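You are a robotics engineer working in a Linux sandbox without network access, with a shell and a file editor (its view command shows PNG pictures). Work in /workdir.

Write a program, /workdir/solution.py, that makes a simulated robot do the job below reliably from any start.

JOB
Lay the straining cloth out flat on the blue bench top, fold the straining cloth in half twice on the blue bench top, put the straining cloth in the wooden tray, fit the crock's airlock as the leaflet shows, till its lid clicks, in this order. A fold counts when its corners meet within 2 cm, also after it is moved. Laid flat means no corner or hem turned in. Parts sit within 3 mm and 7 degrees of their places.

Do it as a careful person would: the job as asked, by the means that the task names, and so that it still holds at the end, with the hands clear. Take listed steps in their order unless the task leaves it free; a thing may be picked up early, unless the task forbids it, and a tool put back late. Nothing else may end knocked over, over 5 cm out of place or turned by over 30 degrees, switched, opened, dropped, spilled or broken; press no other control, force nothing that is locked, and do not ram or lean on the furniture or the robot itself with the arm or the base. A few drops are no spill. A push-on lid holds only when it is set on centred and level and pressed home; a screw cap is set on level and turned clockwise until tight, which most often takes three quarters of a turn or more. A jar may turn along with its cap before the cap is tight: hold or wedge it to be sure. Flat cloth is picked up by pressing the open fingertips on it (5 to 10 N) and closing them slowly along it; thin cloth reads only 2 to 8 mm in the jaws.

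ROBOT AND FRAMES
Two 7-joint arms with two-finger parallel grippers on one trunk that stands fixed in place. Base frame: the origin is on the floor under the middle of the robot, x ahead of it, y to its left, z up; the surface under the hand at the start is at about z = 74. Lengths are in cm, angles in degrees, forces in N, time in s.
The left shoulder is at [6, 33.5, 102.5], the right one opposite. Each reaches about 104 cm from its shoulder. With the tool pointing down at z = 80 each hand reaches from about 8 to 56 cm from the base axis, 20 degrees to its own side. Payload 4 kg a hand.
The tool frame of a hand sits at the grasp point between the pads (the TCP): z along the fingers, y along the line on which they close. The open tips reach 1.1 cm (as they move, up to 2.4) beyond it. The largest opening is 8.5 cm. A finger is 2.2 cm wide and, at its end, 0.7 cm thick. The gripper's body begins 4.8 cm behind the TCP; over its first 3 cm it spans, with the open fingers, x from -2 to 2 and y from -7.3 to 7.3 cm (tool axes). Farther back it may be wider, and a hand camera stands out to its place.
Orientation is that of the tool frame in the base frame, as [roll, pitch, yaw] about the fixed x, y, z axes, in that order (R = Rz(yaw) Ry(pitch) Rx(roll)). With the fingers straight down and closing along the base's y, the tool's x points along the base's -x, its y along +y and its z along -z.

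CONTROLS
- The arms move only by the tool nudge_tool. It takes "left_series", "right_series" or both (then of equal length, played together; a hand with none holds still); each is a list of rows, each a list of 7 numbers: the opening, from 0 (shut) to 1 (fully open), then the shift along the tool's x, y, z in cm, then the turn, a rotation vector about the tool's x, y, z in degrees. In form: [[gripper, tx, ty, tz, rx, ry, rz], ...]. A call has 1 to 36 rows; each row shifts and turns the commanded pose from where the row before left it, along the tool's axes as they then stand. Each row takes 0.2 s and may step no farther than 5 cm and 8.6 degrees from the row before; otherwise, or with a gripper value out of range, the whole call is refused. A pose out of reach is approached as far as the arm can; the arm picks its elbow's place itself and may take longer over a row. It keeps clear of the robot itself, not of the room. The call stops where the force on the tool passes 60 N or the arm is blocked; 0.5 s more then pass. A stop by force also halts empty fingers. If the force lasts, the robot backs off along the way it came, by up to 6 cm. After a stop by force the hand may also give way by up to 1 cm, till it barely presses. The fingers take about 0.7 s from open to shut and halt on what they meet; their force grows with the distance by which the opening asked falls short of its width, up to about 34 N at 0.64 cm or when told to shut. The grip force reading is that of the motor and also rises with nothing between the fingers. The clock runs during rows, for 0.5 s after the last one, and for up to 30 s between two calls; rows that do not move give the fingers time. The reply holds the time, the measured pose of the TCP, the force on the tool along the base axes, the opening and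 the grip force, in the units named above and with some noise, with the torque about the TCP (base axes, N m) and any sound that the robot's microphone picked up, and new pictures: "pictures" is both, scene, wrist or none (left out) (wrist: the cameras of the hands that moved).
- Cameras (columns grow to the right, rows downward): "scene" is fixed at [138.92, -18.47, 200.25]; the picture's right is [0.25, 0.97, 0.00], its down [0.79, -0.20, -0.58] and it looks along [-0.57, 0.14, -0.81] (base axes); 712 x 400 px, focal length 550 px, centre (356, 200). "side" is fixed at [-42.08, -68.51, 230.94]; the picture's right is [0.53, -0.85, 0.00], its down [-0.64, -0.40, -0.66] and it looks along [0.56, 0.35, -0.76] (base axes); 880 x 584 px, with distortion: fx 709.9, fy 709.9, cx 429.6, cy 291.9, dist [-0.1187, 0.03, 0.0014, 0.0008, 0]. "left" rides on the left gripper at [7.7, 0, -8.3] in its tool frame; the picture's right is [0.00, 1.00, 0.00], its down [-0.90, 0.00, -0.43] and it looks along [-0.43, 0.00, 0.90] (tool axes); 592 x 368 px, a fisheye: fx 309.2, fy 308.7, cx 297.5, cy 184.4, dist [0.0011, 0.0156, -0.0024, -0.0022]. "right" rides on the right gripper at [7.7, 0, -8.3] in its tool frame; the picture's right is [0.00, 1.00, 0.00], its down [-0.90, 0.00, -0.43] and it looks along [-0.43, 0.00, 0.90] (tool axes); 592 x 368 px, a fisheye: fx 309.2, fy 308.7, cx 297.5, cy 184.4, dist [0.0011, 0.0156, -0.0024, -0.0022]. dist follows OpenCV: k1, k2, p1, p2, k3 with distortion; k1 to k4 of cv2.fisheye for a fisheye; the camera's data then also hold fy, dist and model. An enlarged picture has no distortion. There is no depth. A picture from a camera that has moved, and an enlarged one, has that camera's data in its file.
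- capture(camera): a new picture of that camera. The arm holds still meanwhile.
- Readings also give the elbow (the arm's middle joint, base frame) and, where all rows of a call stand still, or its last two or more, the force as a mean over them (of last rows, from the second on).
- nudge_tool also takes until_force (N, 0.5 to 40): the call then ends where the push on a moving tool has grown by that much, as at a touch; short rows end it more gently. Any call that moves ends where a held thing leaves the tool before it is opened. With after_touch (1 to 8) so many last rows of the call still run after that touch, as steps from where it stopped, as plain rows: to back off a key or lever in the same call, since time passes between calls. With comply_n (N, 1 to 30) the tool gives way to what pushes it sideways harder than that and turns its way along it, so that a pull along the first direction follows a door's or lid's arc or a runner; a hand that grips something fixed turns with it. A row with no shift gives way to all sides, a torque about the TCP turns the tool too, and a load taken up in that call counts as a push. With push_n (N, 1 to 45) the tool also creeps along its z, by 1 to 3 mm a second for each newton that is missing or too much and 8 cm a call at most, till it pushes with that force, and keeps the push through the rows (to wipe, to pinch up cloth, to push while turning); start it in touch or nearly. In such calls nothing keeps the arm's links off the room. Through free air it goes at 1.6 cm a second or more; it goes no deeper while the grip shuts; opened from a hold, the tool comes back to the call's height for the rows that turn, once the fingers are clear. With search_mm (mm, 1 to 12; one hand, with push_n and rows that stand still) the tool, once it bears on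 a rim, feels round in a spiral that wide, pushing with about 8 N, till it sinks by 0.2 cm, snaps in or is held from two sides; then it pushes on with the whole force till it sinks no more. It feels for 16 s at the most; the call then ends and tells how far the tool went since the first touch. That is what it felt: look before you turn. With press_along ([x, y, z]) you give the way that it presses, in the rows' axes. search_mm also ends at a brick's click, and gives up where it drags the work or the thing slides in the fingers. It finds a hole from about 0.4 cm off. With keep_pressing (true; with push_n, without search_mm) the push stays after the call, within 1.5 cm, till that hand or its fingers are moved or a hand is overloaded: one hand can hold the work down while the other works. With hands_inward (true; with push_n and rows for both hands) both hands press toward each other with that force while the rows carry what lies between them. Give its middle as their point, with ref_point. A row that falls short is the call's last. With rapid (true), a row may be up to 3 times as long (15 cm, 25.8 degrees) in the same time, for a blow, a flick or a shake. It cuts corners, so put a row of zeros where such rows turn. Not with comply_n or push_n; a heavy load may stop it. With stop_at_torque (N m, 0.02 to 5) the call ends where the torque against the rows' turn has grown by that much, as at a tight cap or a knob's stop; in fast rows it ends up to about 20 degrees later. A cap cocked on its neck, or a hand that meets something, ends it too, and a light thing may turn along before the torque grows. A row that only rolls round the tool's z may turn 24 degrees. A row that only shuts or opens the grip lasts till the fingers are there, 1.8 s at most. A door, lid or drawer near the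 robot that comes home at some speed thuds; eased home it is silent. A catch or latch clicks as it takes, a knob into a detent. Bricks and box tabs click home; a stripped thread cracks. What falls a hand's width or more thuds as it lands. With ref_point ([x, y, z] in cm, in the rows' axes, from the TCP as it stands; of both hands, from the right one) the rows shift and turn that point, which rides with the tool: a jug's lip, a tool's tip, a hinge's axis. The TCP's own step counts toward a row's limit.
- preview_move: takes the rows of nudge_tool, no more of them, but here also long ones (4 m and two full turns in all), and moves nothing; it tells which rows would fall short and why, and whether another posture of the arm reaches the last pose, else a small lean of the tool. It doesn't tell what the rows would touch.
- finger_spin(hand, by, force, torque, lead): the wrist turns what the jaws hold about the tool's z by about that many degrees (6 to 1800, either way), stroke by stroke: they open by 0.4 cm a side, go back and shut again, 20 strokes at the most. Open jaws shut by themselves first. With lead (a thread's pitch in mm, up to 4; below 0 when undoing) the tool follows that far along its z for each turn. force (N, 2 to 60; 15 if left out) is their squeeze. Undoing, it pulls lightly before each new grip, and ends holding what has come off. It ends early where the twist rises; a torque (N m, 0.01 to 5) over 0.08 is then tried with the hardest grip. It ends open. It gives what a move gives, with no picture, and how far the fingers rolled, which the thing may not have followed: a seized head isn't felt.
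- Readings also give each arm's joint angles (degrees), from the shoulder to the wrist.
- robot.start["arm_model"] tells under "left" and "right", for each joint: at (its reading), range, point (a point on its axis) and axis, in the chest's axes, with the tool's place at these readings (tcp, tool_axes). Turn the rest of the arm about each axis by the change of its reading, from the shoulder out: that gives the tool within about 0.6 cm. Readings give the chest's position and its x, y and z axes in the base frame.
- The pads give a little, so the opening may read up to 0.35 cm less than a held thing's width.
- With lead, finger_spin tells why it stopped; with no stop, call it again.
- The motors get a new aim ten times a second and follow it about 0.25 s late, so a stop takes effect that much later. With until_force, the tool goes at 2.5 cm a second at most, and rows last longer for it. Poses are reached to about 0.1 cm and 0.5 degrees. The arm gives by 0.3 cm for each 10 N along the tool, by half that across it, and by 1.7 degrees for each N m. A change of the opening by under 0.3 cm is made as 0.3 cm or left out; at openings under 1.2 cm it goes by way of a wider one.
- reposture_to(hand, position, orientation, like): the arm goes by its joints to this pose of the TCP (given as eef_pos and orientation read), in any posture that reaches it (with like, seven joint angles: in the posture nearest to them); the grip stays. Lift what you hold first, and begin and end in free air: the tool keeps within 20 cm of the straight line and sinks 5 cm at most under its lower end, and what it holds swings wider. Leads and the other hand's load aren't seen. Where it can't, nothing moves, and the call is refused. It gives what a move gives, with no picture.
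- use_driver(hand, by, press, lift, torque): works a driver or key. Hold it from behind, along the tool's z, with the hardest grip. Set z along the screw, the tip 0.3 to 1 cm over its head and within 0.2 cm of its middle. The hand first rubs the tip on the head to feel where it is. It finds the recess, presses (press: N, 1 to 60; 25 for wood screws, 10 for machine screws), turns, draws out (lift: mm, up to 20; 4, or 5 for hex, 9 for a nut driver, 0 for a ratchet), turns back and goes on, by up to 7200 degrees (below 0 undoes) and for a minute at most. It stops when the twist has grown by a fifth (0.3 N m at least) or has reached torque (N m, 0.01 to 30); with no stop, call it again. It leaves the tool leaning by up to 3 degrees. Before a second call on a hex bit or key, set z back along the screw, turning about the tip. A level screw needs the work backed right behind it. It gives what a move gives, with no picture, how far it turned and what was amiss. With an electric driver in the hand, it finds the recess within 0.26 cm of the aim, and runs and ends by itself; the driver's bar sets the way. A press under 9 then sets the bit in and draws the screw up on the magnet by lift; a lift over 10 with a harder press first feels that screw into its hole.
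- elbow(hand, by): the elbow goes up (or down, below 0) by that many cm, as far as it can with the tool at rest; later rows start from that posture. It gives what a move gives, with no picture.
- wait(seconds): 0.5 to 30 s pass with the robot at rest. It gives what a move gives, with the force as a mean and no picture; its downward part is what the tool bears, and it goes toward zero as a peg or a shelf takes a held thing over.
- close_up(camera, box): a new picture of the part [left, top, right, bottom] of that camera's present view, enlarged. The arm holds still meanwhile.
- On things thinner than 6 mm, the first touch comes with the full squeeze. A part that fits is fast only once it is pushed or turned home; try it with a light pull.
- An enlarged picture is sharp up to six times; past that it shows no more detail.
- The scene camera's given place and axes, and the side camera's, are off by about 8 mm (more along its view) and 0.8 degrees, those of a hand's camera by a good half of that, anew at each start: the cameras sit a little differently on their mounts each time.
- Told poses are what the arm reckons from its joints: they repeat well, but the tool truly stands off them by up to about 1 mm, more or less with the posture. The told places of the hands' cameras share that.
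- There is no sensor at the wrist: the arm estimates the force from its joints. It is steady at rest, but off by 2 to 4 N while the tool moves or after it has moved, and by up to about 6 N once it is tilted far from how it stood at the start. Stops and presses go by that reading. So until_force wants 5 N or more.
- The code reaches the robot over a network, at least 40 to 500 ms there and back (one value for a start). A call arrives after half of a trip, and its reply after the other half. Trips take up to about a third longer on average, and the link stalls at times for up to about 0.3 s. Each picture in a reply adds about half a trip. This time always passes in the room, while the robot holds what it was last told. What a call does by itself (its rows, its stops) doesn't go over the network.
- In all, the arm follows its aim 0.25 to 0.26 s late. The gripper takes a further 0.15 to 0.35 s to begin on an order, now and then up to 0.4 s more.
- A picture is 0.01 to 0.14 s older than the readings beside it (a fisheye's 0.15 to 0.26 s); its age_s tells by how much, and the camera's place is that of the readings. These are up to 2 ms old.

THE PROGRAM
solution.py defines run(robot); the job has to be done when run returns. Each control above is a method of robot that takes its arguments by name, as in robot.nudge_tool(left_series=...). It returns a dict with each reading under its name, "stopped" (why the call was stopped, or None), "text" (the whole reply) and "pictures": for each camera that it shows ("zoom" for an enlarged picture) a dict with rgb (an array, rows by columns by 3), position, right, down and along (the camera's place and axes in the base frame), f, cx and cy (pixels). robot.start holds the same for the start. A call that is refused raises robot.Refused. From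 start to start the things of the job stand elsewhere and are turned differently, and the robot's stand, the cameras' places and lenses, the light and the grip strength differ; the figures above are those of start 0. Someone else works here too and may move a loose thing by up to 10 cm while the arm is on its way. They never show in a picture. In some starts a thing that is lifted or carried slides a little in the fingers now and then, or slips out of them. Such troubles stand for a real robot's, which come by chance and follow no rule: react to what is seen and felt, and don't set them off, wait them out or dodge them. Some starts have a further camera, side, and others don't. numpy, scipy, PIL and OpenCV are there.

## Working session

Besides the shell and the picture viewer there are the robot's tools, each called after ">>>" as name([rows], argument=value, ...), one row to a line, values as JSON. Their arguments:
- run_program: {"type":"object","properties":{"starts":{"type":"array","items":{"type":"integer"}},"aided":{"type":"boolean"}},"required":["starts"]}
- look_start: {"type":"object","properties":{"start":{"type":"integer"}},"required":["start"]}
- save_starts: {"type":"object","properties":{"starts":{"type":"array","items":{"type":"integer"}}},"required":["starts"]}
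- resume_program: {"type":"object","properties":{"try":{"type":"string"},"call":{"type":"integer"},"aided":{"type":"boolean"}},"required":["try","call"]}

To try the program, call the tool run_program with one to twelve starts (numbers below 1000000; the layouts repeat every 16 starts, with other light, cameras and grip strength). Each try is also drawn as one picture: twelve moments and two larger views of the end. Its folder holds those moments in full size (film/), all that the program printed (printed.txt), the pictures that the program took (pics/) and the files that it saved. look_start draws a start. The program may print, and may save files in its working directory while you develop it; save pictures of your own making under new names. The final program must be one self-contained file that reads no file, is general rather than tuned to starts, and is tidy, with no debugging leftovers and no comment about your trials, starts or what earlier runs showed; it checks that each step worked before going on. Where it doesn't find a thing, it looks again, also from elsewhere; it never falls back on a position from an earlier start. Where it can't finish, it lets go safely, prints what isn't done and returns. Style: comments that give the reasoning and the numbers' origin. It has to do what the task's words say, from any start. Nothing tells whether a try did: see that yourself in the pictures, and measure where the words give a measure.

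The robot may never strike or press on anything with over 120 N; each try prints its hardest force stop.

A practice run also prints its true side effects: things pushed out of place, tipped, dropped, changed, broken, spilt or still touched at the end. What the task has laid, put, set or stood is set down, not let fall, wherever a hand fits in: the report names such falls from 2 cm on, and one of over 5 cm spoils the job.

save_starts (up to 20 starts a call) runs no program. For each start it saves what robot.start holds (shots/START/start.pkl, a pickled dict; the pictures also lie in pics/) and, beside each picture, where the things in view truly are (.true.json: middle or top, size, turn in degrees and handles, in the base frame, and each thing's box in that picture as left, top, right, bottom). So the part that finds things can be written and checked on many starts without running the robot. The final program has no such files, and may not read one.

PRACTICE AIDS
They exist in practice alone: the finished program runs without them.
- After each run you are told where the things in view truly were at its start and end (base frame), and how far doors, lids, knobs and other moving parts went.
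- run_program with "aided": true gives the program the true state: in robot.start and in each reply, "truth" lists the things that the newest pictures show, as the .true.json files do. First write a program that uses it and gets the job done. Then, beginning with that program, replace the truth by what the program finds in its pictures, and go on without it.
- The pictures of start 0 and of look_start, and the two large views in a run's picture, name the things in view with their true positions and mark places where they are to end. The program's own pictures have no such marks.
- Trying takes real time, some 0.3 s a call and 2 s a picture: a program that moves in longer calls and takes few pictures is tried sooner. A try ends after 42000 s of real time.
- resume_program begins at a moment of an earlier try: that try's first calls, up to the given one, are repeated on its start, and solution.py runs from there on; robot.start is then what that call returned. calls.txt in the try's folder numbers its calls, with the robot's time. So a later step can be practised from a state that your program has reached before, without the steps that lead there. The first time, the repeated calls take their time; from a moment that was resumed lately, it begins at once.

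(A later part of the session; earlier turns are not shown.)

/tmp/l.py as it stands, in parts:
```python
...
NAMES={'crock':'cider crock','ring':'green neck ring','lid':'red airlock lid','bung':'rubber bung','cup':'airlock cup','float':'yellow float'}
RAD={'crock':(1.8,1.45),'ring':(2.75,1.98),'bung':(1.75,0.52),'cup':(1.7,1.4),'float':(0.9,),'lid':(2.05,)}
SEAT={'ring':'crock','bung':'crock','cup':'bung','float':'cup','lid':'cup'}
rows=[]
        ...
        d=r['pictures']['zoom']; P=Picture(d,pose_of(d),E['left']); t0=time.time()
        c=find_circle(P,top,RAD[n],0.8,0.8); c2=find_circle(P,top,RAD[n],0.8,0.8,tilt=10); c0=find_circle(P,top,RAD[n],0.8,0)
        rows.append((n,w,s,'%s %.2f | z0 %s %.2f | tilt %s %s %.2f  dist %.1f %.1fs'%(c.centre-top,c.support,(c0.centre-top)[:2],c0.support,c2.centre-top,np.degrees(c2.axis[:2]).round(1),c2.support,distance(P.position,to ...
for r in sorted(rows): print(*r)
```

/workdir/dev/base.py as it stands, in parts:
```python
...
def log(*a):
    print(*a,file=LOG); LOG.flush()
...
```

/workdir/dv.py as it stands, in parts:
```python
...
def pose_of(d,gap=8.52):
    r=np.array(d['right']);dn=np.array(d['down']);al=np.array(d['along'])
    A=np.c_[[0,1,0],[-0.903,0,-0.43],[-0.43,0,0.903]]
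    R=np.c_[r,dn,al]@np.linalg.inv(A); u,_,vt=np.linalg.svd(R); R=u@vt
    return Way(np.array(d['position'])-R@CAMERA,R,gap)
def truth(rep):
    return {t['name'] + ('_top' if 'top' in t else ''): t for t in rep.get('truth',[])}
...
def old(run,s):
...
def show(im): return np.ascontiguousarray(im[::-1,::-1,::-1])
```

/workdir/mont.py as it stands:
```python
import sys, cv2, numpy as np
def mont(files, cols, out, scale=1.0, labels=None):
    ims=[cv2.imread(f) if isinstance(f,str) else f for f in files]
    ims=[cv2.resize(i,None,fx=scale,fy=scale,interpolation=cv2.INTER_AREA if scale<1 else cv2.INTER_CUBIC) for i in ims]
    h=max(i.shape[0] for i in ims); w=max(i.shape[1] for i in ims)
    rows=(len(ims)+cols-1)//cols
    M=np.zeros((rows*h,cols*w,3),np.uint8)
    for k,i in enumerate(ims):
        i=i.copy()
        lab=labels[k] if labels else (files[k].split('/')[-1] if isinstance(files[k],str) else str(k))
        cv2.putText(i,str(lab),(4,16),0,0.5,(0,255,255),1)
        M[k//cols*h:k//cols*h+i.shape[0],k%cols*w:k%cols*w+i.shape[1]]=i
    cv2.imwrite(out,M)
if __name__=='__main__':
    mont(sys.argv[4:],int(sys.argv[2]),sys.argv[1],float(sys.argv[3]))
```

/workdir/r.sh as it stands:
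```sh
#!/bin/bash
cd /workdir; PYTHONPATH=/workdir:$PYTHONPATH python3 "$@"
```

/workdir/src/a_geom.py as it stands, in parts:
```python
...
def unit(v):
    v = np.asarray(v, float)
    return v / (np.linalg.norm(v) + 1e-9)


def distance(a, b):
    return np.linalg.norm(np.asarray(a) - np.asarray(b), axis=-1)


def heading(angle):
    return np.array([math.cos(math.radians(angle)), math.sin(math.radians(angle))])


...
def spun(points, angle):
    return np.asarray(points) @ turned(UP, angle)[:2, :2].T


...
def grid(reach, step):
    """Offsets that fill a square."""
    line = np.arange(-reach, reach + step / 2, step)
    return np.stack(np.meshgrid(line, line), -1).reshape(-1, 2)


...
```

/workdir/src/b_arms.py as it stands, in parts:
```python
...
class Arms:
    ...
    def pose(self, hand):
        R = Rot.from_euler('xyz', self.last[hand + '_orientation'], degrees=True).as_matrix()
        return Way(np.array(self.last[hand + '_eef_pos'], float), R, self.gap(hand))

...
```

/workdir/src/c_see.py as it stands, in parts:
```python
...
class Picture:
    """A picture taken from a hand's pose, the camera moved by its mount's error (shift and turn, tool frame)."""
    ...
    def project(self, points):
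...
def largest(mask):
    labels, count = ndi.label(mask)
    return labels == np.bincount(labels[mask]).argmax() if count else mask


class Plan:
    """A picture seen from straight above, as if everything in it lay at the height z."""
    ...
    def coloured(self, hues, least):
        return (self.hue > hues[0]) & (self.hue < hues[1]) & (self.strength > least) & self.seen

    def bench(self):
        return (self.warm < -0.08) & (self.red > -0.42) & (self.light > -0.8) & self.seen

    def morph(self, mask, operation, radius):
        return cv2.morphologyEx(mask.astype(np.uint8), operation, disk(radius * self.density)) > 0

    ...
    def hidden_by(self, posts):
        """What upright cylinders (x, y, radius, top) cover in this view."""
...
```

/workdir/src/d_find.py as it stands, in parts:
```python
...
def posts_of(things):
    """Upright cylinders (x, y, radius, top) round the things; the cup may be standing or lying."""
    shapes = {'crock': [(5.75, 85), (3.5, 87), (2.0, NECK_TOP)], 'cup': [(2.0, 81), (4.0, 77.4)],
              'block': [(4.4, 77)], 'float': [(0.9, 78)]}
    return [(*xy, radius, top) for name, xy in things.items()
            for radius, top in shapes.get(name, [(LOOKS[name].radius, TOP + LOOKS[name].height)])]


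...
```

View /workdir/v/a.png

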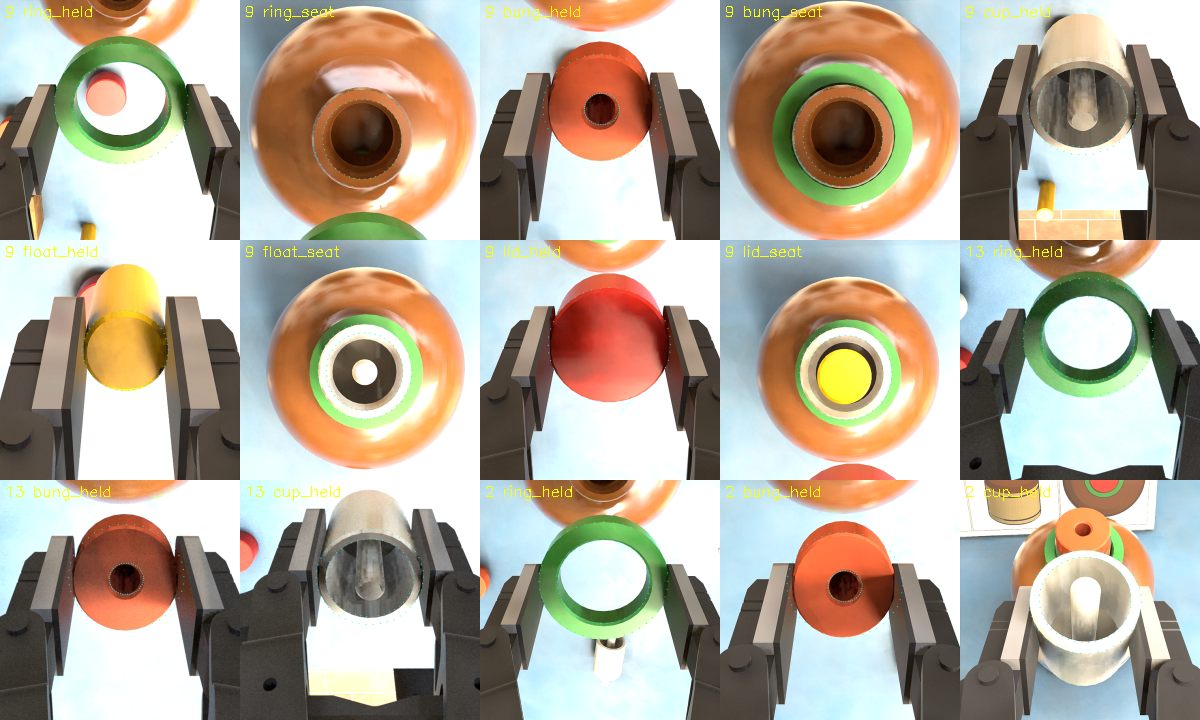

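```bash
cd /workdir; cat > src/e_circle.py <<'E'
Circle = namedtuple('Circle', 'centre axis support')


def find_round(picture, guess, edges, reach, rise=0.0, tilt=0.0, axis=UP):
    """The top of a round thing within reach of guess, rise of its height and tilt degrees of the axis.

    edges are its circles, as radius and depth under the top; of a lower one, only the arc that faces the camera
    shows. Their size in the picture gives their distance, so the height need not be known.
    """
    light = cv2.GaussianBlur(np.log(picture.rgb.astype(np.float32) + 20), (0, 0), picture.data['f'] / 900)
    ray = np.asarray(guess) - picture.position
    sides = np.array([unit(np.cross(axis, LEFT)), unit(np.cross(axis, np.cross(axis, LEFT)))])
    spokes, radii, depths = (np.array(column) for column in zip(*[
        (spoke, radius, depth) for radius, depth in edges for spoke in (heading(a) @ sides for a in range(0, 360, 6))
        if not depth or -ray @ spoke > radius + 0.5]))

    def support(states, width):
        """A state is a shift in x and y, a rise along the line of sight and two slopes."""
        centres = guess + np.c_[states[:, :2], np.zeros(len(states))] + states[:, 2:3] * ray / ray[2]
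        slopes = states[:, 3:] @ sides
        middles = centres[:, None] - depths[:, None] * (axis + slopes)[:, None]
        sloped = spokes - (slopes @ spokes.T)[..., None] * axis
        inner, outer = (cv2.remap(light, picture.project(middles + sloped * (radii[:, None] + offset)).astype('f'),
                                  None, cv2.INTER_LINEAR, borderMode=cv2.BORDER_REPLICATE)
                        for offset in (-width, width))
        step = np.linalg.norm(outer - inner, axis=2)
        return centres, (step / (step + 0.15)).mean(1)

    shifts, levels, slope = grid(reach, 0.07), int(rise / 0.3), math.radians(tilt)
    states = np.array([(*shift, 0.3 * level, 0, 0) for level in range(-levels, levels + 1) for shift in shifts])
    state = states[np.concatenate([support(some, 0.06)[1] for some in np.array_split(states, 20)]).argmax()]
    if tilt:
        states = state + np.pad(grid(slope, 0.015), ((0, 0), (3, 0)))
        state = states[support(states, 0.06)[1].argmax()]
    limits = np.array([reach + 0.1, reach + 0.1, rise, slope, slope])
    steps = np.array(np.meshgrid(*[[0, -1, 1] if limit else [0] for limit in limits])).reshape(5, -1).T
    for size in 0.8 ** np.arange(14):
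        states = np.clip(state + steps * size * (0.04, 0.04, 0.15, 0.02, 0.02), -limits, limits)
        centres, scores = support(states, 0.035)
        state = states[scores.argmax()]
    return Circle(centres[scores.argmax()], unit(axis + state[3:] @ sides), scores.max())


E
python3 - <<'E'
s=open('/tmp/l.py').read()
s=s.replace("RAD={'crock':(1.8,1.45),'ring':(2.75,1.98),'bung':(1.75,0.52),'cup':(1.7,1.4),'float':(0.9,),'lid':(2.05,)}","RAD={'crock':[(1.89,0),(1.465,0)],'ring':[(2.8,0),(2.1,0),(2.8,1.0)],'bung':[(1.8,0),(0.51,0),(1.8,1.2)],'cup':[(1.69,0),(1.39,0),(1.69,4.2)],'float':[(0.945,0),(0.945,4.0)],'lid':[(2.09,0),(2.09,2.2)]}").replace('find_circle','find_round')
s=s.replace("        rows.append(","        others=[round(float(find_round(P,top,RAD[m],0.8,0.3).support),2) for m in RAD if m!=n]+[round(float(find_round(P,top+[-2.5,2.5,0],RAD[n],0.8,0.3).support),2)]\n        rows.append(").replace("dist %.1f %.1fs'","%s'").replace("distance(P.position,top),time.time()-t0","others")
open('/tmp/l.py','w').write(s)
E
./r.sh /tmp/l.py
```

```text
bung bench 2 [-0.13 -0.03 -0.07] 0.84 | z0 [-0.11 -0.03] 0.84 | tilt [-0.12 -0.03 -0.07] [ 0.5 -0.5] 0.84  [0.34, 0.23, 0.31, 0.34, 0.35, 0.16]
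bung bench 9 [-0.27 -0.02 -0.08] 0.85 | z0 [-0.24 -0.02] 0.85 | tilt [-0.26 -0.02 -0.09] [0.9 0.1] 0.85  [0.34, 0.24, 0.34, 0.38, 0.36, 0.16]
bung bench 13 [ 0.06 -0.15 -0.07] 0.86 | z0 [ 0.07 -0.13] 0.86 | tilt [ 0.06 -0.15 -0.09] [0.3 1.2] 0.86  [0.38, 0.26, 0.37, 0.42, 0.39, 0.28]
bung held 2 [-0.31 -0.03 -0.42] 0.69 | z0 [-0.14 -0.16] 0.58 | tilt [-0.49  0.03 -0.8 ] [ 3.8 -2.3] 0.73  [0.45, 0.29, 0.41, 0.45, 0.37, 0.28]
bung held 9 [-0.35 -0.05 -0.31] 0.70 | z0 [-0.19 -0.11] 0.61 | tilt [-0.39 -0.06 -0.42] [ 2.4 -2. ] 0.74  [0.46, 0.33, 0.42, 0.46, 0.43, 0.27]
bung held 13 [-0.15 -0.07 -0.38] 0.72 | z0 [0.03 0.01] 0.62 | tilt [-0.19 -0.07 -0.49] [2.5 0.6] 0.76  [0.51, 0.35, 0.46, 0.48, 0.44, 0.32]
bung seat 2 [-0.16 -0.03  0.02] 0.71 | z0 [-0.14 -0.03] 0.71 | tilt [-0.18 -0.03  0.06] [0.9 0. ] 0.71  [0.35, 0.31, 0.27, 0.29, 0.41, 0.33]
bung seat 9 [-0.17 -0.06  0.14] 0.88 | z0 [-0.18 -0.05] 0.87 | tilt [-0.17 -0.05  0.17] [0.3 5.3] 0.88  [0.43, 0.47, 0.39, 0.46, 0.55, 0.29]
bung set 2 [-0.18 -0.04  0.05] 0.89 | z0 [-0.18 -0.04] 0.89 | tilt [-0.17 -0.04  0.03] [2.1 1.3] 0.89  [0.42, 0.48, 0.38, 0.42, 0.57, 0.27]
bung set 9 [-0.16  0.07  0.04] 0.89 | z0 [-0.16  0.07] 0.89 | tilt [-0.16  0.06  0.07] [-2.1 -4.1] 0.89  [0.44, 0.45, 0.37, 0.42, 0.54, 0.26]
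crock seat 2 [-0.13 -0.08  0.  ] 0.81 | z0 [-0.13 -0.08] 0.81 | tilt [-0.13 -0.1   0.04] [-3.7 -7.3] 0.81  [0.52, 0.55, 0.52, 0.61, 0.62, 0.27]
crock seat 2 [-0.15 -0.09  0.05] 0.78 | z0 [-0.16 -0.09] 0.78 | tilt [-0.14 -0.1   0.  ] [ 4.4 -3. ] 0.78  [0.4, 0.55, 0.48, 0.58, 0.45, 0.32]
crock seat 7 [-0.04 -0.16 -0.02] 0.77 | z0 [-0.03 -0.15] 0.77 | tilt [-0.03 -0.17 -0.02] [ 0.3 -5.3] 0.77  [0.43, 0.55, 0.52, 0.59, 0.45, 0.35]
crock seat 9 [-0.18  0.02 -0.05] 0.82 | z0 [-0.18  0.02] 0.82 | tilt [-0.19  0.   -0.  ] [-2.5 -3.9] 0.82  [0.52, 0.57, 0.5, 0.54, 0.59, 0.28]
crock seat 9 [-0.18  0.03  0.01] 0.80 | z0 [-0.18  0.02] 0.80 | tilt [-0.18  0.03 -0.01] [1.8 2.1] 0.79  [0.41, 0.56, 0.48, 0.55, 0.46, 0.31]
crock seat 13 [-0.02 -0.02  0.  ] 0.80 | z0 [-0.02 -0.02] 0.80 | tilt [-0.03 -0.03  0.03] [-3. -4.] 0.80  [0.42, 0.58, 0.52, 0.57, 0.48, 0.38]
crock seat 13 [-0.06 -0.03 -0.03] 0.79 | z0 [-0.06 -0.03] 0.79 | tilt [-0.04 -0.03 -0.08] [ 6.9 -1.2] 0.79  [0.53, 0.56, 0.55, 0.54, 0.58, 0.36]
cup bench 9 [-0.25 -0.1  -0.01] 0.79 | z0 [-0.25 -0.1 ] 0.79 | tilt [-0.23 -0.1   0.03] [0.4 0.3] 0.79  [0.41, 0.19, 0.47, 0.5, 0.27, 0.16]
cup bench 13 [-0.08 -0.11 -0.1 ] 0.77 | z0 [-0.05 -0.11] 0.77 | tilt [-0.02 -0.1   0.04] [ 0.5 -0. ] 0.78  [0.41, 0.24, 0.47, 0.54, 0.32, 0.28]
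cup held 2 [-0.15 -0.04 -0.05] 0.84 | z0 [-0.17 -0.04] 0.83 | tilt [-0.16 -0.05 -0.04] [-0.2 -0.9] 0.85  [0.53, 0.4, 0.56, 0.47, 0.55, 0.23]
cup held 9 [-0.38 -0.   -0.11] 0.64 | z0 [-0.29 -0.01] 0.63 | tilt [-0.37 -0.   -0.09] [-0.6  0.3] 0.67  [0.51, 0.35, 0.52, 0.5, 0.44, 0.3]
cup held 13 [-0.11 -0.01 -0.11] 0.70 | z0 [-0.02 -0.03] 0.68 | tilt [ 0.02 -0.02  0.02] [0.8 0.3] 0.71  [0.54, 0.38, 0.48, 0.5, 0.43, 0.35]
cup seat 9 [-0.13 -0.04 -0.04] 0.82 | z0 [-0.13 -0.04] 0.82 | tilt [-0.11 -0.02 -0.07] [9.3 7.3] 0.82  [0.57, 0.52, 0.49, 0.51, 0.79, 0.22]
cup seat 9 [-0.14 -0.03  0.01] 0.84 | z0 [-0.15 -0.04] 0.84 | tilt [-0.16 -0.03  0.04] [-7.7  1.4] 0.84  [0.53, 0.42, 0.46, 0.82, 0.54, 0.25]
cup set 9 [-0.22  0.02  0.  ] 0.84 | z0 [-0.22  0.02] 0.84 | tilt [-0.21  0.01 -0.02] [ 3.8 -4. ] 0.84  [0.59, 0.47, 0.68, 0.54, 0.61, 0.21]
float bench 9 [-0.15 -0.05 -0.04] 0.78 | z0 [-0.14 -0.04] 0.78 | tilt [-0.11 -0.03  0.09] [0.4 0.2] 0.78  [0.22, 0.22, 0.25, 0.23, 0.23, 0.33]
float held 9 [-0.22  0.02 -0.11] 0.85 | z0 [-0.18  0.02] 0.85 | tilt [-0.18  0.03 -0.02] [0.5 0.5] 0.86  [0.36, 0.26, 0.38, 0.35, 0.38, 0.38]
float set 9 [-0.2   0.01  0.13] 0.93 | z0 [-0.19  0.  ] 0.93 | tilt [-0.19  0.    0.11] [ 9.  -6.8] 0.93  [0.6, 0.43, 0.46, 0.6, 0.54, 0.39]
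lid bench 9 [-0.19 -0.07 -0.01] 0.82 | z0 [-0.19 -0.07] 0.82 | tilt [-0.18 -0.07 -0.  ] [0.4 0.3] 0.82  [0.29, 0.45, 0.26, 0.32, 0.33, 0.16]
lid held 9 [-0.23 -0.04 -0.08] 0.84 | z0 [-0.2  -0.04] 0.82 | tilt [-0.23 -0.03 -0.1 ] [0.8 0.4] 0.85  [0.42, 0.47, 0.37, 0.38, 0.38, 0.27]
lid set 9 [-0.19  0.05 -0.03] 0.80 | z0 [-0.19  0.05] 0.80 | tilt [-0.17  0.04 -0.02] [ 3.7 -1.6] 0.80  [0.29, 0.61, 0.21, 0.28, 0.24, 0.16]
ring bench 2 [-0.06 -0.02  0.02] 0.71 | z0 [-0.07 -0.02] 0.71 | tilt [-0.06 -0.02  0.03] [-0.1 -0.1] 0.71  [0.47, 0.33, 0.42, 0.36, 0.52, 0.12]
ring bench 7 [ 0.03 -0.06  0.02] 0.71 | z0 [ 0.02 -0.06] 0.71 | tilt [ 0.03 -0.06  0.04] [-0.7  0.1] 0.71  [0.49, 0.38, 0.4, 0.41, 0.54, 0.21]
ring bench 9 [-0.2  -0.05  0.02] 0.71 | z0 [-0.2  -0.05] 0.71 | tilt [-0.19 -0.05  0.02] [-0.1  0.3] 0.71  [0.47, 0.35, 0.42, 0.38, 0.54, 0.13]
ring bench 13 [-0.06 -0.05  0.04] 0.71 | z0 [-0.07 -0.05] 0.71 | tilt [-0.07 -0.05  0.04] [-0.1  0.3] 0.71  [0.47, 0.36, 0.41, 0.38, 0.59, 0.15]
ring held 2 [-0.15 -0.1   0.04] 0.74 | z0 [-0.17 -0.1 ] 0.74 | tilt [-0.15 -0.11  0.09] [-1.2 -0.5] 0.75  [0.41, 0.31, 0.34, 0.3, 0.6, 0.26]
ring held 9 [-0.23 -0.02  0.05] 0.75 | z0 [-0.26 -0.02] 0.75 | tilt [-0.24 -0.02  0.05] [-0.2  0.3] 0.75  [0.49, 0.38, 0.44, 0.49, 0.57, 0.25]
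ring held 13 [ 0.02 -0.07  0.12] 0.77 | z0 [-0.03 -0.07] 0.72 | tilt [ 0.02 -0.07  0.12] [-0.3 -0.7] 0.77  [0.44, 0.4, 0.38, 0.34, 0.66, 0.29]
ring set 2 [-0.17 -0.04  0.04] 0.80 | z0 [-0.16 -0.04] 0.80 | tilt [-0.17 -0.03  0.03] [-0.2  1.6] 0.80  [0.57, 0.51, 0.5, 0.53, 0.82, 0.28]
ring set 9 [-0.14 -0.04  0.07] 0.80 | z0 [-0.14 -0.05] 0.79 | tilt [-0.14 -0.04  0.05] [0.2 0.8] 0.80  [0.55, 0.49, 0.48, 0.53, 0.88, 0.3]
ring set 13 [ 0.05 -0.08  0.04] 0.77 | z0 [ 0.05 -0.08] 0.77 | tilt [ 0.04 -0.07  0.05] [-1.6  0.8] 0.77  [0.56, 0.51, 0.51, 0.55, 0.83, 0.33]
```

```bash
cd /workdir; cat > /tmp/l2.py <<'E'
from dv import *
np.set_printoptions(precision=2,suppress=True,linewidth=200)
ims=[]
for s,tag in ((9,'bung_held'),(2,'bung_held'),(2,'cup_seat')):
    R,T,E=old('012',s); r=dict(R)[tag]; tt=truth(r)['rubber bung']; top=np.r_[tt['centre'][:2],tt['foot_top_z'][1]]
    d=r['pictures']['zoom']; P=Picture(d,pose_of(d),E['left']); c=find_round(P,top,[(0.51,0)],0.5); print(c.centre-top,top,P.position)
    im=cv2.convertScaleAbs(P.rgb[:,:,::-1],alpha=1.5); sp=np.array([np.r_[heading(a),0] for a in range(0,360,5)])
    for q,dp,col in ((1.8,0,(255,255,0)),(1.8,1.2,(0,255,0)),(1.3,2.8,(255,0,255))):
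        for p in P.project(c.centre-[0,0,dp]+sp*q): cv2.circle(im,(int(p[0]),int(p[1])),1,col,-1)
    ims.append(cv2.resize(im,(400,400),interpolation=cv2.INTER_AREA))
mont(ims,3,'v/a.png',1)
E
./r.sh /tmp/l2.py
```

```text
[-0.17 -0.06  0.  ] [68.6 18.2 94.6] [ 74.6   18.18 105.92]
[-0.1  -0.13  0.  ] [69.6 17.1 94.6] [ 75.2   15.66 105.97]
[-0.16 -0.03  0.  ] [74.4 15.8 90.4] [ 60.51  15.75 110.1 ]
```

View /workdir/v/a.png

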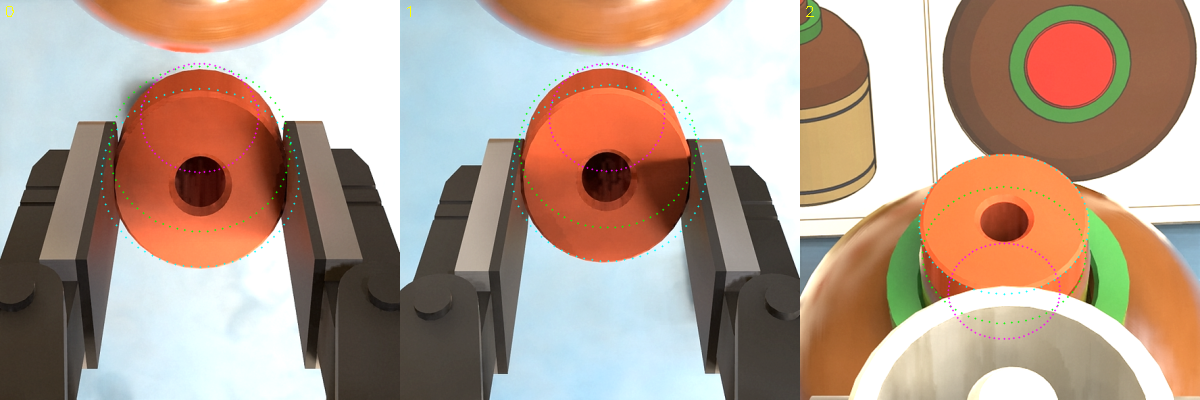

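```bash
cd /workdir; python3 - <<'E'
s=open('src/e_circle.py').read()
s=s.replace("tilt=0.0, axis=UP):","tilt=0.0, axis=UP, squeezed=np.zeros(3)):")
s=s.replace("if not depth or -ray @ spoke > radius + 0.5]))","if (depth < 0.5 or -ray @ spoke > radius + 0.5) and abs(spoke @ squeezed) * radius < 0.8]))")
s=s.replace("shows. Their size in the picture gives their distance, so the height need not be known.","shows. Their size in the picture gives their distance, so the height need not be known. Of rubber that is\n    squeezed out of round, only what lies within 0.8 cm of its middle in that direction is used.")
open('src/e_circle.py','w').write(s)
E
cat > /tmp/l2.py <<'E'
from dv import *
np.set_printoptions(precision=2,suppress=True,linewidth=200)
for dp in (0,0.08,0.15):
  for s,tag in ((9,'bung_held'),(2,'bung_held'),(13,'bung_held'),(2,'cup_seat'),(9,'cup_seat'),(13,'bung_bench')):
    R,T,E=old('012',s); r=dict(R)[tag]; tt=truth(r)['rubber bung']; top=np.r_[tt['centre'][:2],tt['foot_top_z'][1]]
    d=r['pictures']['zoom']; P=Picture(d,pose_of(d),E['left']); sq=P.pose.R[:,1]*('held' in tag)
    c=find_round(P,top,[(1.8,0),(0.51,dp),(1.8,1.2)],0.8,0.8,squeezed=sq); c0=find_round(P,top,[(1.8,0),(0.51,dp),(1.8,1.2)],0.8,squeezed=sq); print(dp,s,tag,c.centre-top,round(c.support,2),c0.centre-top,round(c0.support,2))
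E
./r.sh /tmp/l2.py
```

```text
0 9 bung_held [-0.31 -0.06 -0.24] 0.8 [-0.2  -0.11  0.  ] 0.73
0 2 bung_held [-0.26 -0.03 -0.31] 0.84 [-0.12 -0.08  0.  ] 0.72
0 13 bung_held [-0.08 -0.07 -0.24] 0.81 [ 0.03 -0.06  0.  ] 0.76
0 2 cup_seat [-0.16 -0.03  0.02] 0.71 [-0.14 -0.03  0.  ] 0.71
0 9 cup_seat [-0.17 -0.06  0.14] 0.88 [-0.18 -0.05  0.  ] 0.87
0 13 bung_bench [ 0.06 -0.15 -0.07] 0.86 [ 0.07 -0.13  0.  ] 0.86
0.08 9 bung_held [-0.3  -0.06 -0.18] 0.81 [-0.21 -0.05  0.  ] 0.77
0.08 2 bung_held [-0.25 -0.04 -0.25] 0.84 [-0.13 -0.07  0.  ] 0.78
0.08 13 bung_held [-0.05 -0.06 -0.16] 0.81 [ 0.02 -0.06  0.  ] 0.79
0.08 2 cup_seat [-0.08 -0.02 -0.04] 0.72 [-0.11 -0.03  0.  ] 0.72
0.08 9 cup_seat [-0.17 -0.06  0.15] 0.88 [-0.19 -0.05  0.  ] 0.87
0.08 13 bung_bench [ 0.07 -0.15 -0.05] 0.86 [ 0.07 -0.14  0.  ] 0.86
0.15 9 bung_held [-0.28 -0.06 -0.1 ] 0.77 [-0.23 -0.06  0.  ] 0.75
0.15 2 bung_held [-0.23 -0.04 -0.17] 0.81 [-0.15 -0.06  0.  ] 0.77
0.15 13 bung_held [-0.16 -0.07 -0.28] 0.81 [ 0.   -0.06  0.  ] 0.77
0.15 2 cup_seat [-0.08 -0.03 -0.01] 0.7 [-0.09 -0.03  0.  ] 0.7
0.15 9 cup_seat [-0.17 -0.06  0.17] 0.87 [-0.19 -0.05  0.  ] 0.87
0.15 13 bung_bench [ 0.06 -0.16 -0.05] 0.86 [ 0.06 -0.15  0.  ] 0.86
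```

```bash
cd /workdir; cat > src/f_cloth_see.py <<'E'
# ------------------------------------------------------------------------------------------ seeing the cloth

WIDTH, LENGTH = 34.4, 38.5              # along the hems and between them
STRIPE = 3.9                            # from a hem to the middle of its pair of stripes
WHOLE = [(LENGTH, WIDTH), (WIDTH, LENGTH)]

# Corners go near left, near right, far right, far left. size is (depth, width), as it should be; a gap is how
# far the cloth falls short of a corner, and spill how far it sticks out of the rectangle.
Outline = namedtuple('Outline', 'corners angle size gaps spill')


def sides_of(outline):
    """Lengths of the near, right, far and left side, less what they should be."""
    return distance(outline.corners, np.roll(outline.corners, -1, 0)) - np.tile(outline.size[::-1], 2)


def cloth_mask(plan, allowed):
    """The largest patch of cream with red stripes, out to the sharpest edge round it."""
    allowed = allowed & plan.seen
    stripes = plan.coloured((30, 70), 0.3) & allowed
    pale = (plan.warm > 0.05) & (plan.strength < 0.42) & (abs(plan.red) < 0.16) & (plan.light > -0.7) & allowed
    core = largest(plan.morph(ndi.binary_fill_holes(plan.morph(pale | stripes, cv2.MORPH_CLOSE, 0.3)),
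                              cv2.MORPH_OPEN, 1.0))
    if (core & pale).sum() < 50 * plan.density ** 2:
        return None
    # Glare turns the blue top grey, so only what is nearly as warm as the cloth, or clearly blue, is sure.
    cream, zone = np.median(plan.warm[core & pale]), plan.morph(core, cv2.MORPH_DILATE, 1.6)
    markers = np.zeros(core.shape, np.int32)
    markers[(plan.warm < cream - 0.28) | ~allowed | ~zone] = 1
    markers[plan.morph((pale & (plan.warm > cream - 0.08) | stripes) & zone, cv2.MORPH_ERODE, 0.1)] = 2
    grown = cv2.watershed(np.ascontiguousarray(plan.rgb), markers) == 2
    return ndi.binary_fill_holes(largest(plan.morph(grown, cv2.MORPH_OPEN, 0.2)))


class Cloth:
    """The cloth as one picture shows it, as far as it lies on the bench."""

    def __init__(self, plan, mask, edge):
        self.plan, self.mask = plan, mask
        self.open = mask.sum() / plan.density ** 2 / (WIDTH * LENGTH)
        self.centre = plan.points[mask].mean(0)
        rim = plan.rim(mask)
        self.rim = rim[rim[:, 0] > edge + 0.6]          # where it hangs over the edge, its own doesn't show
        red = plan.coloured((30, 70), 0.3) & plan.morph(mask, cv2.MORPH_ERODE, 0.2)
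        self.stripes = plan.points[::2, ::2][red[::2, ::2]]

    def outline(self, sizes):
        """The rectangle of one of the sizes that most of the rim and the stripes agree with."""
        line, best = np.arange(-60, 60, 0.1), None

        def tally(places, blur):
            return ndi.gaussian_filter1d(np.histogram(places, np.r_[line, 60])[0].astype(float), blur * 10)

        for angle in np.arange(-45, 45, 0.5):
            rim, stripes = (spun(points - self.centre, -angle) for points in (self.rim, self.stripes))
            rims, reds = [tally(each, 0.4) for each in rim.T], [tally(each, 0.9) for each in stripes.T]
            for size in sizes:
                score, middle = 0, []
                for span, edges, red in zip(size, rims, reds):
                    def at(values, offset):
                        return np.interp(line + offset, line, values)

                    below = np.cumsum(edges)
                    outside = at(below, -span / 2 - 1) + below[-1] - at(below, span / 2 + 1)
                    votes = at(edges, -span / 2) + at(edges, span / 2) - 0.08 * outside
                    if span == LENGTH:
                        votes += at(red, STRIPE - span / 2) + at(red, span / 2 - STRIPE)
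                    score += votes.max()
                    middle.append(line[votes.argmax()] + 0.05)
                if best is None or score > best[0]:
                    best = (score, angle, np.array(size), np.array(middle))
        _, angle, size, middle = best
        rim = spun(self.rim - self.centre, -angle) - middle
        corners = np.array([self.corner(size / 2 - rim * signs, size) * -signs + size / 2 * signs
                            for signs in np.array([(-1, 1), (-1, -1), (1, -1), (1, 1)])])
        gaps = distance(rim[:, None], corners).min(0)
        return Outline(self.centre + spun(corners + middle, angle), angle, size, gaps, (abs(rim) - size / 2).max())

    @staticmethod
    def corner(rim, size):
        """Where the two sides meet, with the rim given from the rectangle's corner inward. Cloth shears a little."""
        corner = np.zeros(2)
        for axis in (0, 1):
            along, off = rim[:, 1 - axis], rim[:, axis]
            near = (along > 2.5) & (along < min(14, size[1 - axis] - 2.5)) & (abs(off) < 2)
            if near.sum() > 70:
                line = np.polyfit(along[near], off[near], 1)
                if abs(line[0]) < 0.15 and np.std(off[near] - np.polyval(line, along[near])) < 0.2:
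                    corner[axis] = line[1]
        return corner

    def hem_ends(self):
        """Both ends of the longest run of stripes that shows, left one first, with the way it runs there."""
        if len(self.stripes) < 20:
            return None
        tree = linkage(self.stripes, 'single')
        runs = fcluster(tree, max(4.5, tree[-1, 2] - 0.01), 'distance')     # two hems at most; folds hide a few cm
        found = []
        for run in set(runs):
            points = self.stripes[runs == run]
            apart = distance(points[:, None], points[None])
            ends = [(points[apart[end] < 2.5].mean(0), unit(points[end] - points[apart[end] < 6].mean(0)))
                    for end in np.unravel_index(apart.argmax(), apart.shape)]
            found.append((apart.max(), sorted(ends, key=lambda end: -end[0][1])))
        length, ends = max(found, key=lambda each: each[0])
        return ends if length > 10 else None


E
cat > /tmp/l.py <<'E'
from dv import *
import time
np.set_printoptions(precision=1,suppress=True,linewidth=200)
ims=[];lab=[]
for s in (0,1,3,4,5,8,11,14):
    R,T,E=old('012',s); tb=T['blue bench top_top']['top']; e=tb[0]-34.8
    NAMES={'crock':'cider crock','ring':'green neck ring','lid':'red airlock lid','block':'drilled block','bung':'rubber bung','cup':'airlock cup','float':'yellow float'}
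    posts=posts_of({n:np.array(T[m]['centre'][:2]) for n,m in NAMES.items()})
    for t,r in R:
        if t.startswith('pass'):
            d=r['pictures']['zoom']; c=truth(r)['straining cloth']; t0=time.time()
            P=Plan(Picture(d,pose_of(d),E['right']),c['centre'],27,74.1)
            x,y=np.moveaxis(P.points,-1,0)
            m=cloth_mask(P,(x>e+0.3)&~P.hidden_by(posts)&~((x>e+42)&(y>tb[1]+6)))
            if m is None: print(s,t,'none'); continue
            C=Cloth(P,m,e); im=P.rgb.copy(); px=lambda p:tuple(((p-P.origin)*10).astype(int)[::-1].tolist())
            for p in C.rim[::3]: cv2.circle(im,px(p),1,(0,0,0),-1)
            if C.open>=0.5:
                o=C.outline(WHOLE)
                for k in range(4): cv2.line(im,px(o.corners[k]),px(o.corners[k-1]),(0,255,0),2)
                tc=np.array(c['own_corners'])[:,:2]
                print(s,t,'%.2f %.2f'%(c['lies_open'],C.open),o.angle,o.size,'gaps',o.gaps,'true',distance(o.corners[:,None],tc).min(1),'sides',sides_of(o),'spill %.1f'%o.spill,'%.1fs'%(time.time()-t0))
            else:
                E_=C.hem_ends()
                for p,u in E_ or []: cv2.circle(im,px(p),10,(255,0,255),3)
            ims.append(show(im)); lab.append('%d %s %.2f'%(s,t,C.open))
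mont(ims,8,'v/a.png',0.277,lab)
E
./r.sh /tmp/l.py
```

```text
0 pass1 0.59 0.62 33.5 [38.5 34.4] gaps [ 0.5  8.4 15.1  8.9] true [ 0.4 15.8 23.1 12.3] sides [ 0.6 -0.  -0.  -0.2] spill 0.4 0.3s
0 pass3 0.72 0.70 -1.5 [38.5 34.4] gaps [2.3 7.5 5.2 8.5] true [ 0.3 14.   6.8 14.5] sides [0. 0. 0. 0.] spill 0.1 0.3s
0 pass4 0.83 0.81 -15.0 [38.5 34.4] gaps [1.4 9.3 4.5 0.2] true [ 2.  15.4  5.3  0.1] sides [ 0.   0.  -0.2 -0.5] spill 0.8 0.3s
0 pass5 0.94 0.89 -1.5 [38.5 34.4] gaps [0.1 3.3 3.2 0.4] true [2.6 0.6 4.2 0.5] sides [-0.2  0.  -0.5 -2.3] spill 0.2 0.3s
1 pass1 0.84 0.86 5.5 [38.5 34.4] gaps [0.2 0.1 4.4 4.8] true [0.4 0.5 7.9 9.4] sides [ 0.3 -1.2  0.   0.2] spill 0.3 0.3s
1 pass2 0.97 0.99 5.0 [38.5 34.4] gaps [1.9 0.8 0.1 1.8] true [1.1 0.7 0.3 2.9] sides [-0.8  0.7 -0.4 -0.2] spill 0.5 0.3s
1 pass3 0.97 0.98 0.0 [38.5 34.4] gaps [0.7 1.5 0.1 1.8] true [2.4 1.8 0.5 2.8] sides [-0.2  0.  -0.2 -2. ] spill 0.2 0.3s
1 pass4 0.98 1.01 -4.0 [38.5 34.4] gaps [0.2 0.3 0.4 1.6] true [0.7 0.8 1.1 2.7] sides [-0.1  0.3 -1.   0.6] spill 0.6 0.3s
1 pass5 0.76 0.78 -2.0 [38.5 34.4] gaps [ 7.3 11.1  0.4  1.6] true [ 7.6 10.6  1.   2.6] sides [-0.  -0.2 -0.3  0. ] spill 0.2 0.3s
3 pass1 0.64 0.67 22.5 [38.5 34.4] gaps [ 0.6  7.3 10.5  7.9] true [ 0.4 12.8 19.8 11.2] sides [ 0.8  0.   0.  -0. ] spill 1.4 0.3s
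3 pass2 0.61 0.63 12.5 [38.5 34.4] gaps [ 0.4 13.3 10.7  5.9] true [ 0.3 18.1 15.3  9.7] sides [-0.5 -0.   0.   0.2] spill 0.3 0.3s
3 pass3 0.88 0.91 -10.5 [38.5 34.4] gaps [0.2 0.  4.  3.8] true [0.2 0.5 7.  8. ] sides [-0.1 -0.7 -0.  -0.2] spill 0.2 0.3s
3 pass4 0.50 0.51 12.0 [38.5 34.4] gaps [20.3 15.6  0.1  4.2] true [21.  16.7  3.7  7.1] sides [ 0.  -0.6  0.1  0. ] spill 0.4 0.3s
3 pass5 0.82 0.85 -6.5 [38.5 34.4] gaps [0.1 2.3 3.7 5.5] true [0.4 2.4 5.8 9.5] sides [-0.   0.   0.  -0.2] spill 0.3 0.3s
4 pass1 0.76 0.78 1.5 [38.5 34.4] gaps [1.8 0.1 6.7 6.4] true [ 3.3  0.2 12.9  7.7] sides [ 0.1 -0.3  0.  -0.8] spill 0.3 0.3s
4 pass2 0.96 0.99 2.0 [38.5 34.4] gaps [1.8 0.4 0.1 1.3] true [3.2 0.5 0.3 1.7] sides [-0.3  0.6 -1.  -0.2] spill 0.4 0.3s
4 pass3 0.98 1.00 0.0 [38.5 34.4] gaps [0.  0.4 0.5 1.9] true [0.5 0.6 0.4 1.3] sides [-1.   0.1 -0.1  0.2] spill 0.5 0.3s
5 pass1 0.82 0.85 3.0 [38.5 34.4] gaps [0.3 0.  7.  3.7] true [ 0.2  0.2 13.2  5.6] sides [ 0.1 -0.8  0.   0.2] spill 0.4 0.3s
5 pass2 0.70 0.73 4.5 [38.5 34.4] gaps [1.2 7.4 8.4 5.3] true [ 1.7  7.2 14.8  6. ] sides [-0.8  0.   0.   0. ] spill 0.7 0.3s
8 pass1 0.58 0.60 31.5 [38.5 34.4] gaps [ 0.3 14.7 13.1  3.7] true [ 0.2 17.5 21.   3.8] sides [-0.   0.   0.   0.4] spill 0.3 0.3s
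8 pass2 0.57 0.60 31.5 [38.5 34.4] gaps [ 0.5 14.7 13.1  3.6] true [ 0.3 17.6 21.1  3.7] sides [-0.7  0.   0.  -0.1] spill 0.2 0.3s
8 pass4 none
11 pass1 0.67 0.69 3.5 [38.5 34.4] gaps [4.3 0.5 6.6 8.7] true [ 4.3  3.4 13.5  8.8] sides [ 0.6 -0.3  0.   0. ] spill 1.1 0.3s
11 pass4 0.84 0.88 -3.5 [38.5 34.4] gaps [0.3 0.2 3.8 6.9] true [ 0.4  0.1  9.1 13.9] sides [ 0.1 -0.2  0.  -0.6] spill 0.2 0.3s
11 pass5 0.97 1.00 2.5 [38.5 34.4] gaps [2.1 0.3 0.1 0.1] true [2.7 0.1 0.1 0.6] sides [-0.9  0.4  0.2 -0.1] spill 0.5 0.3s
14 pass3 none
```

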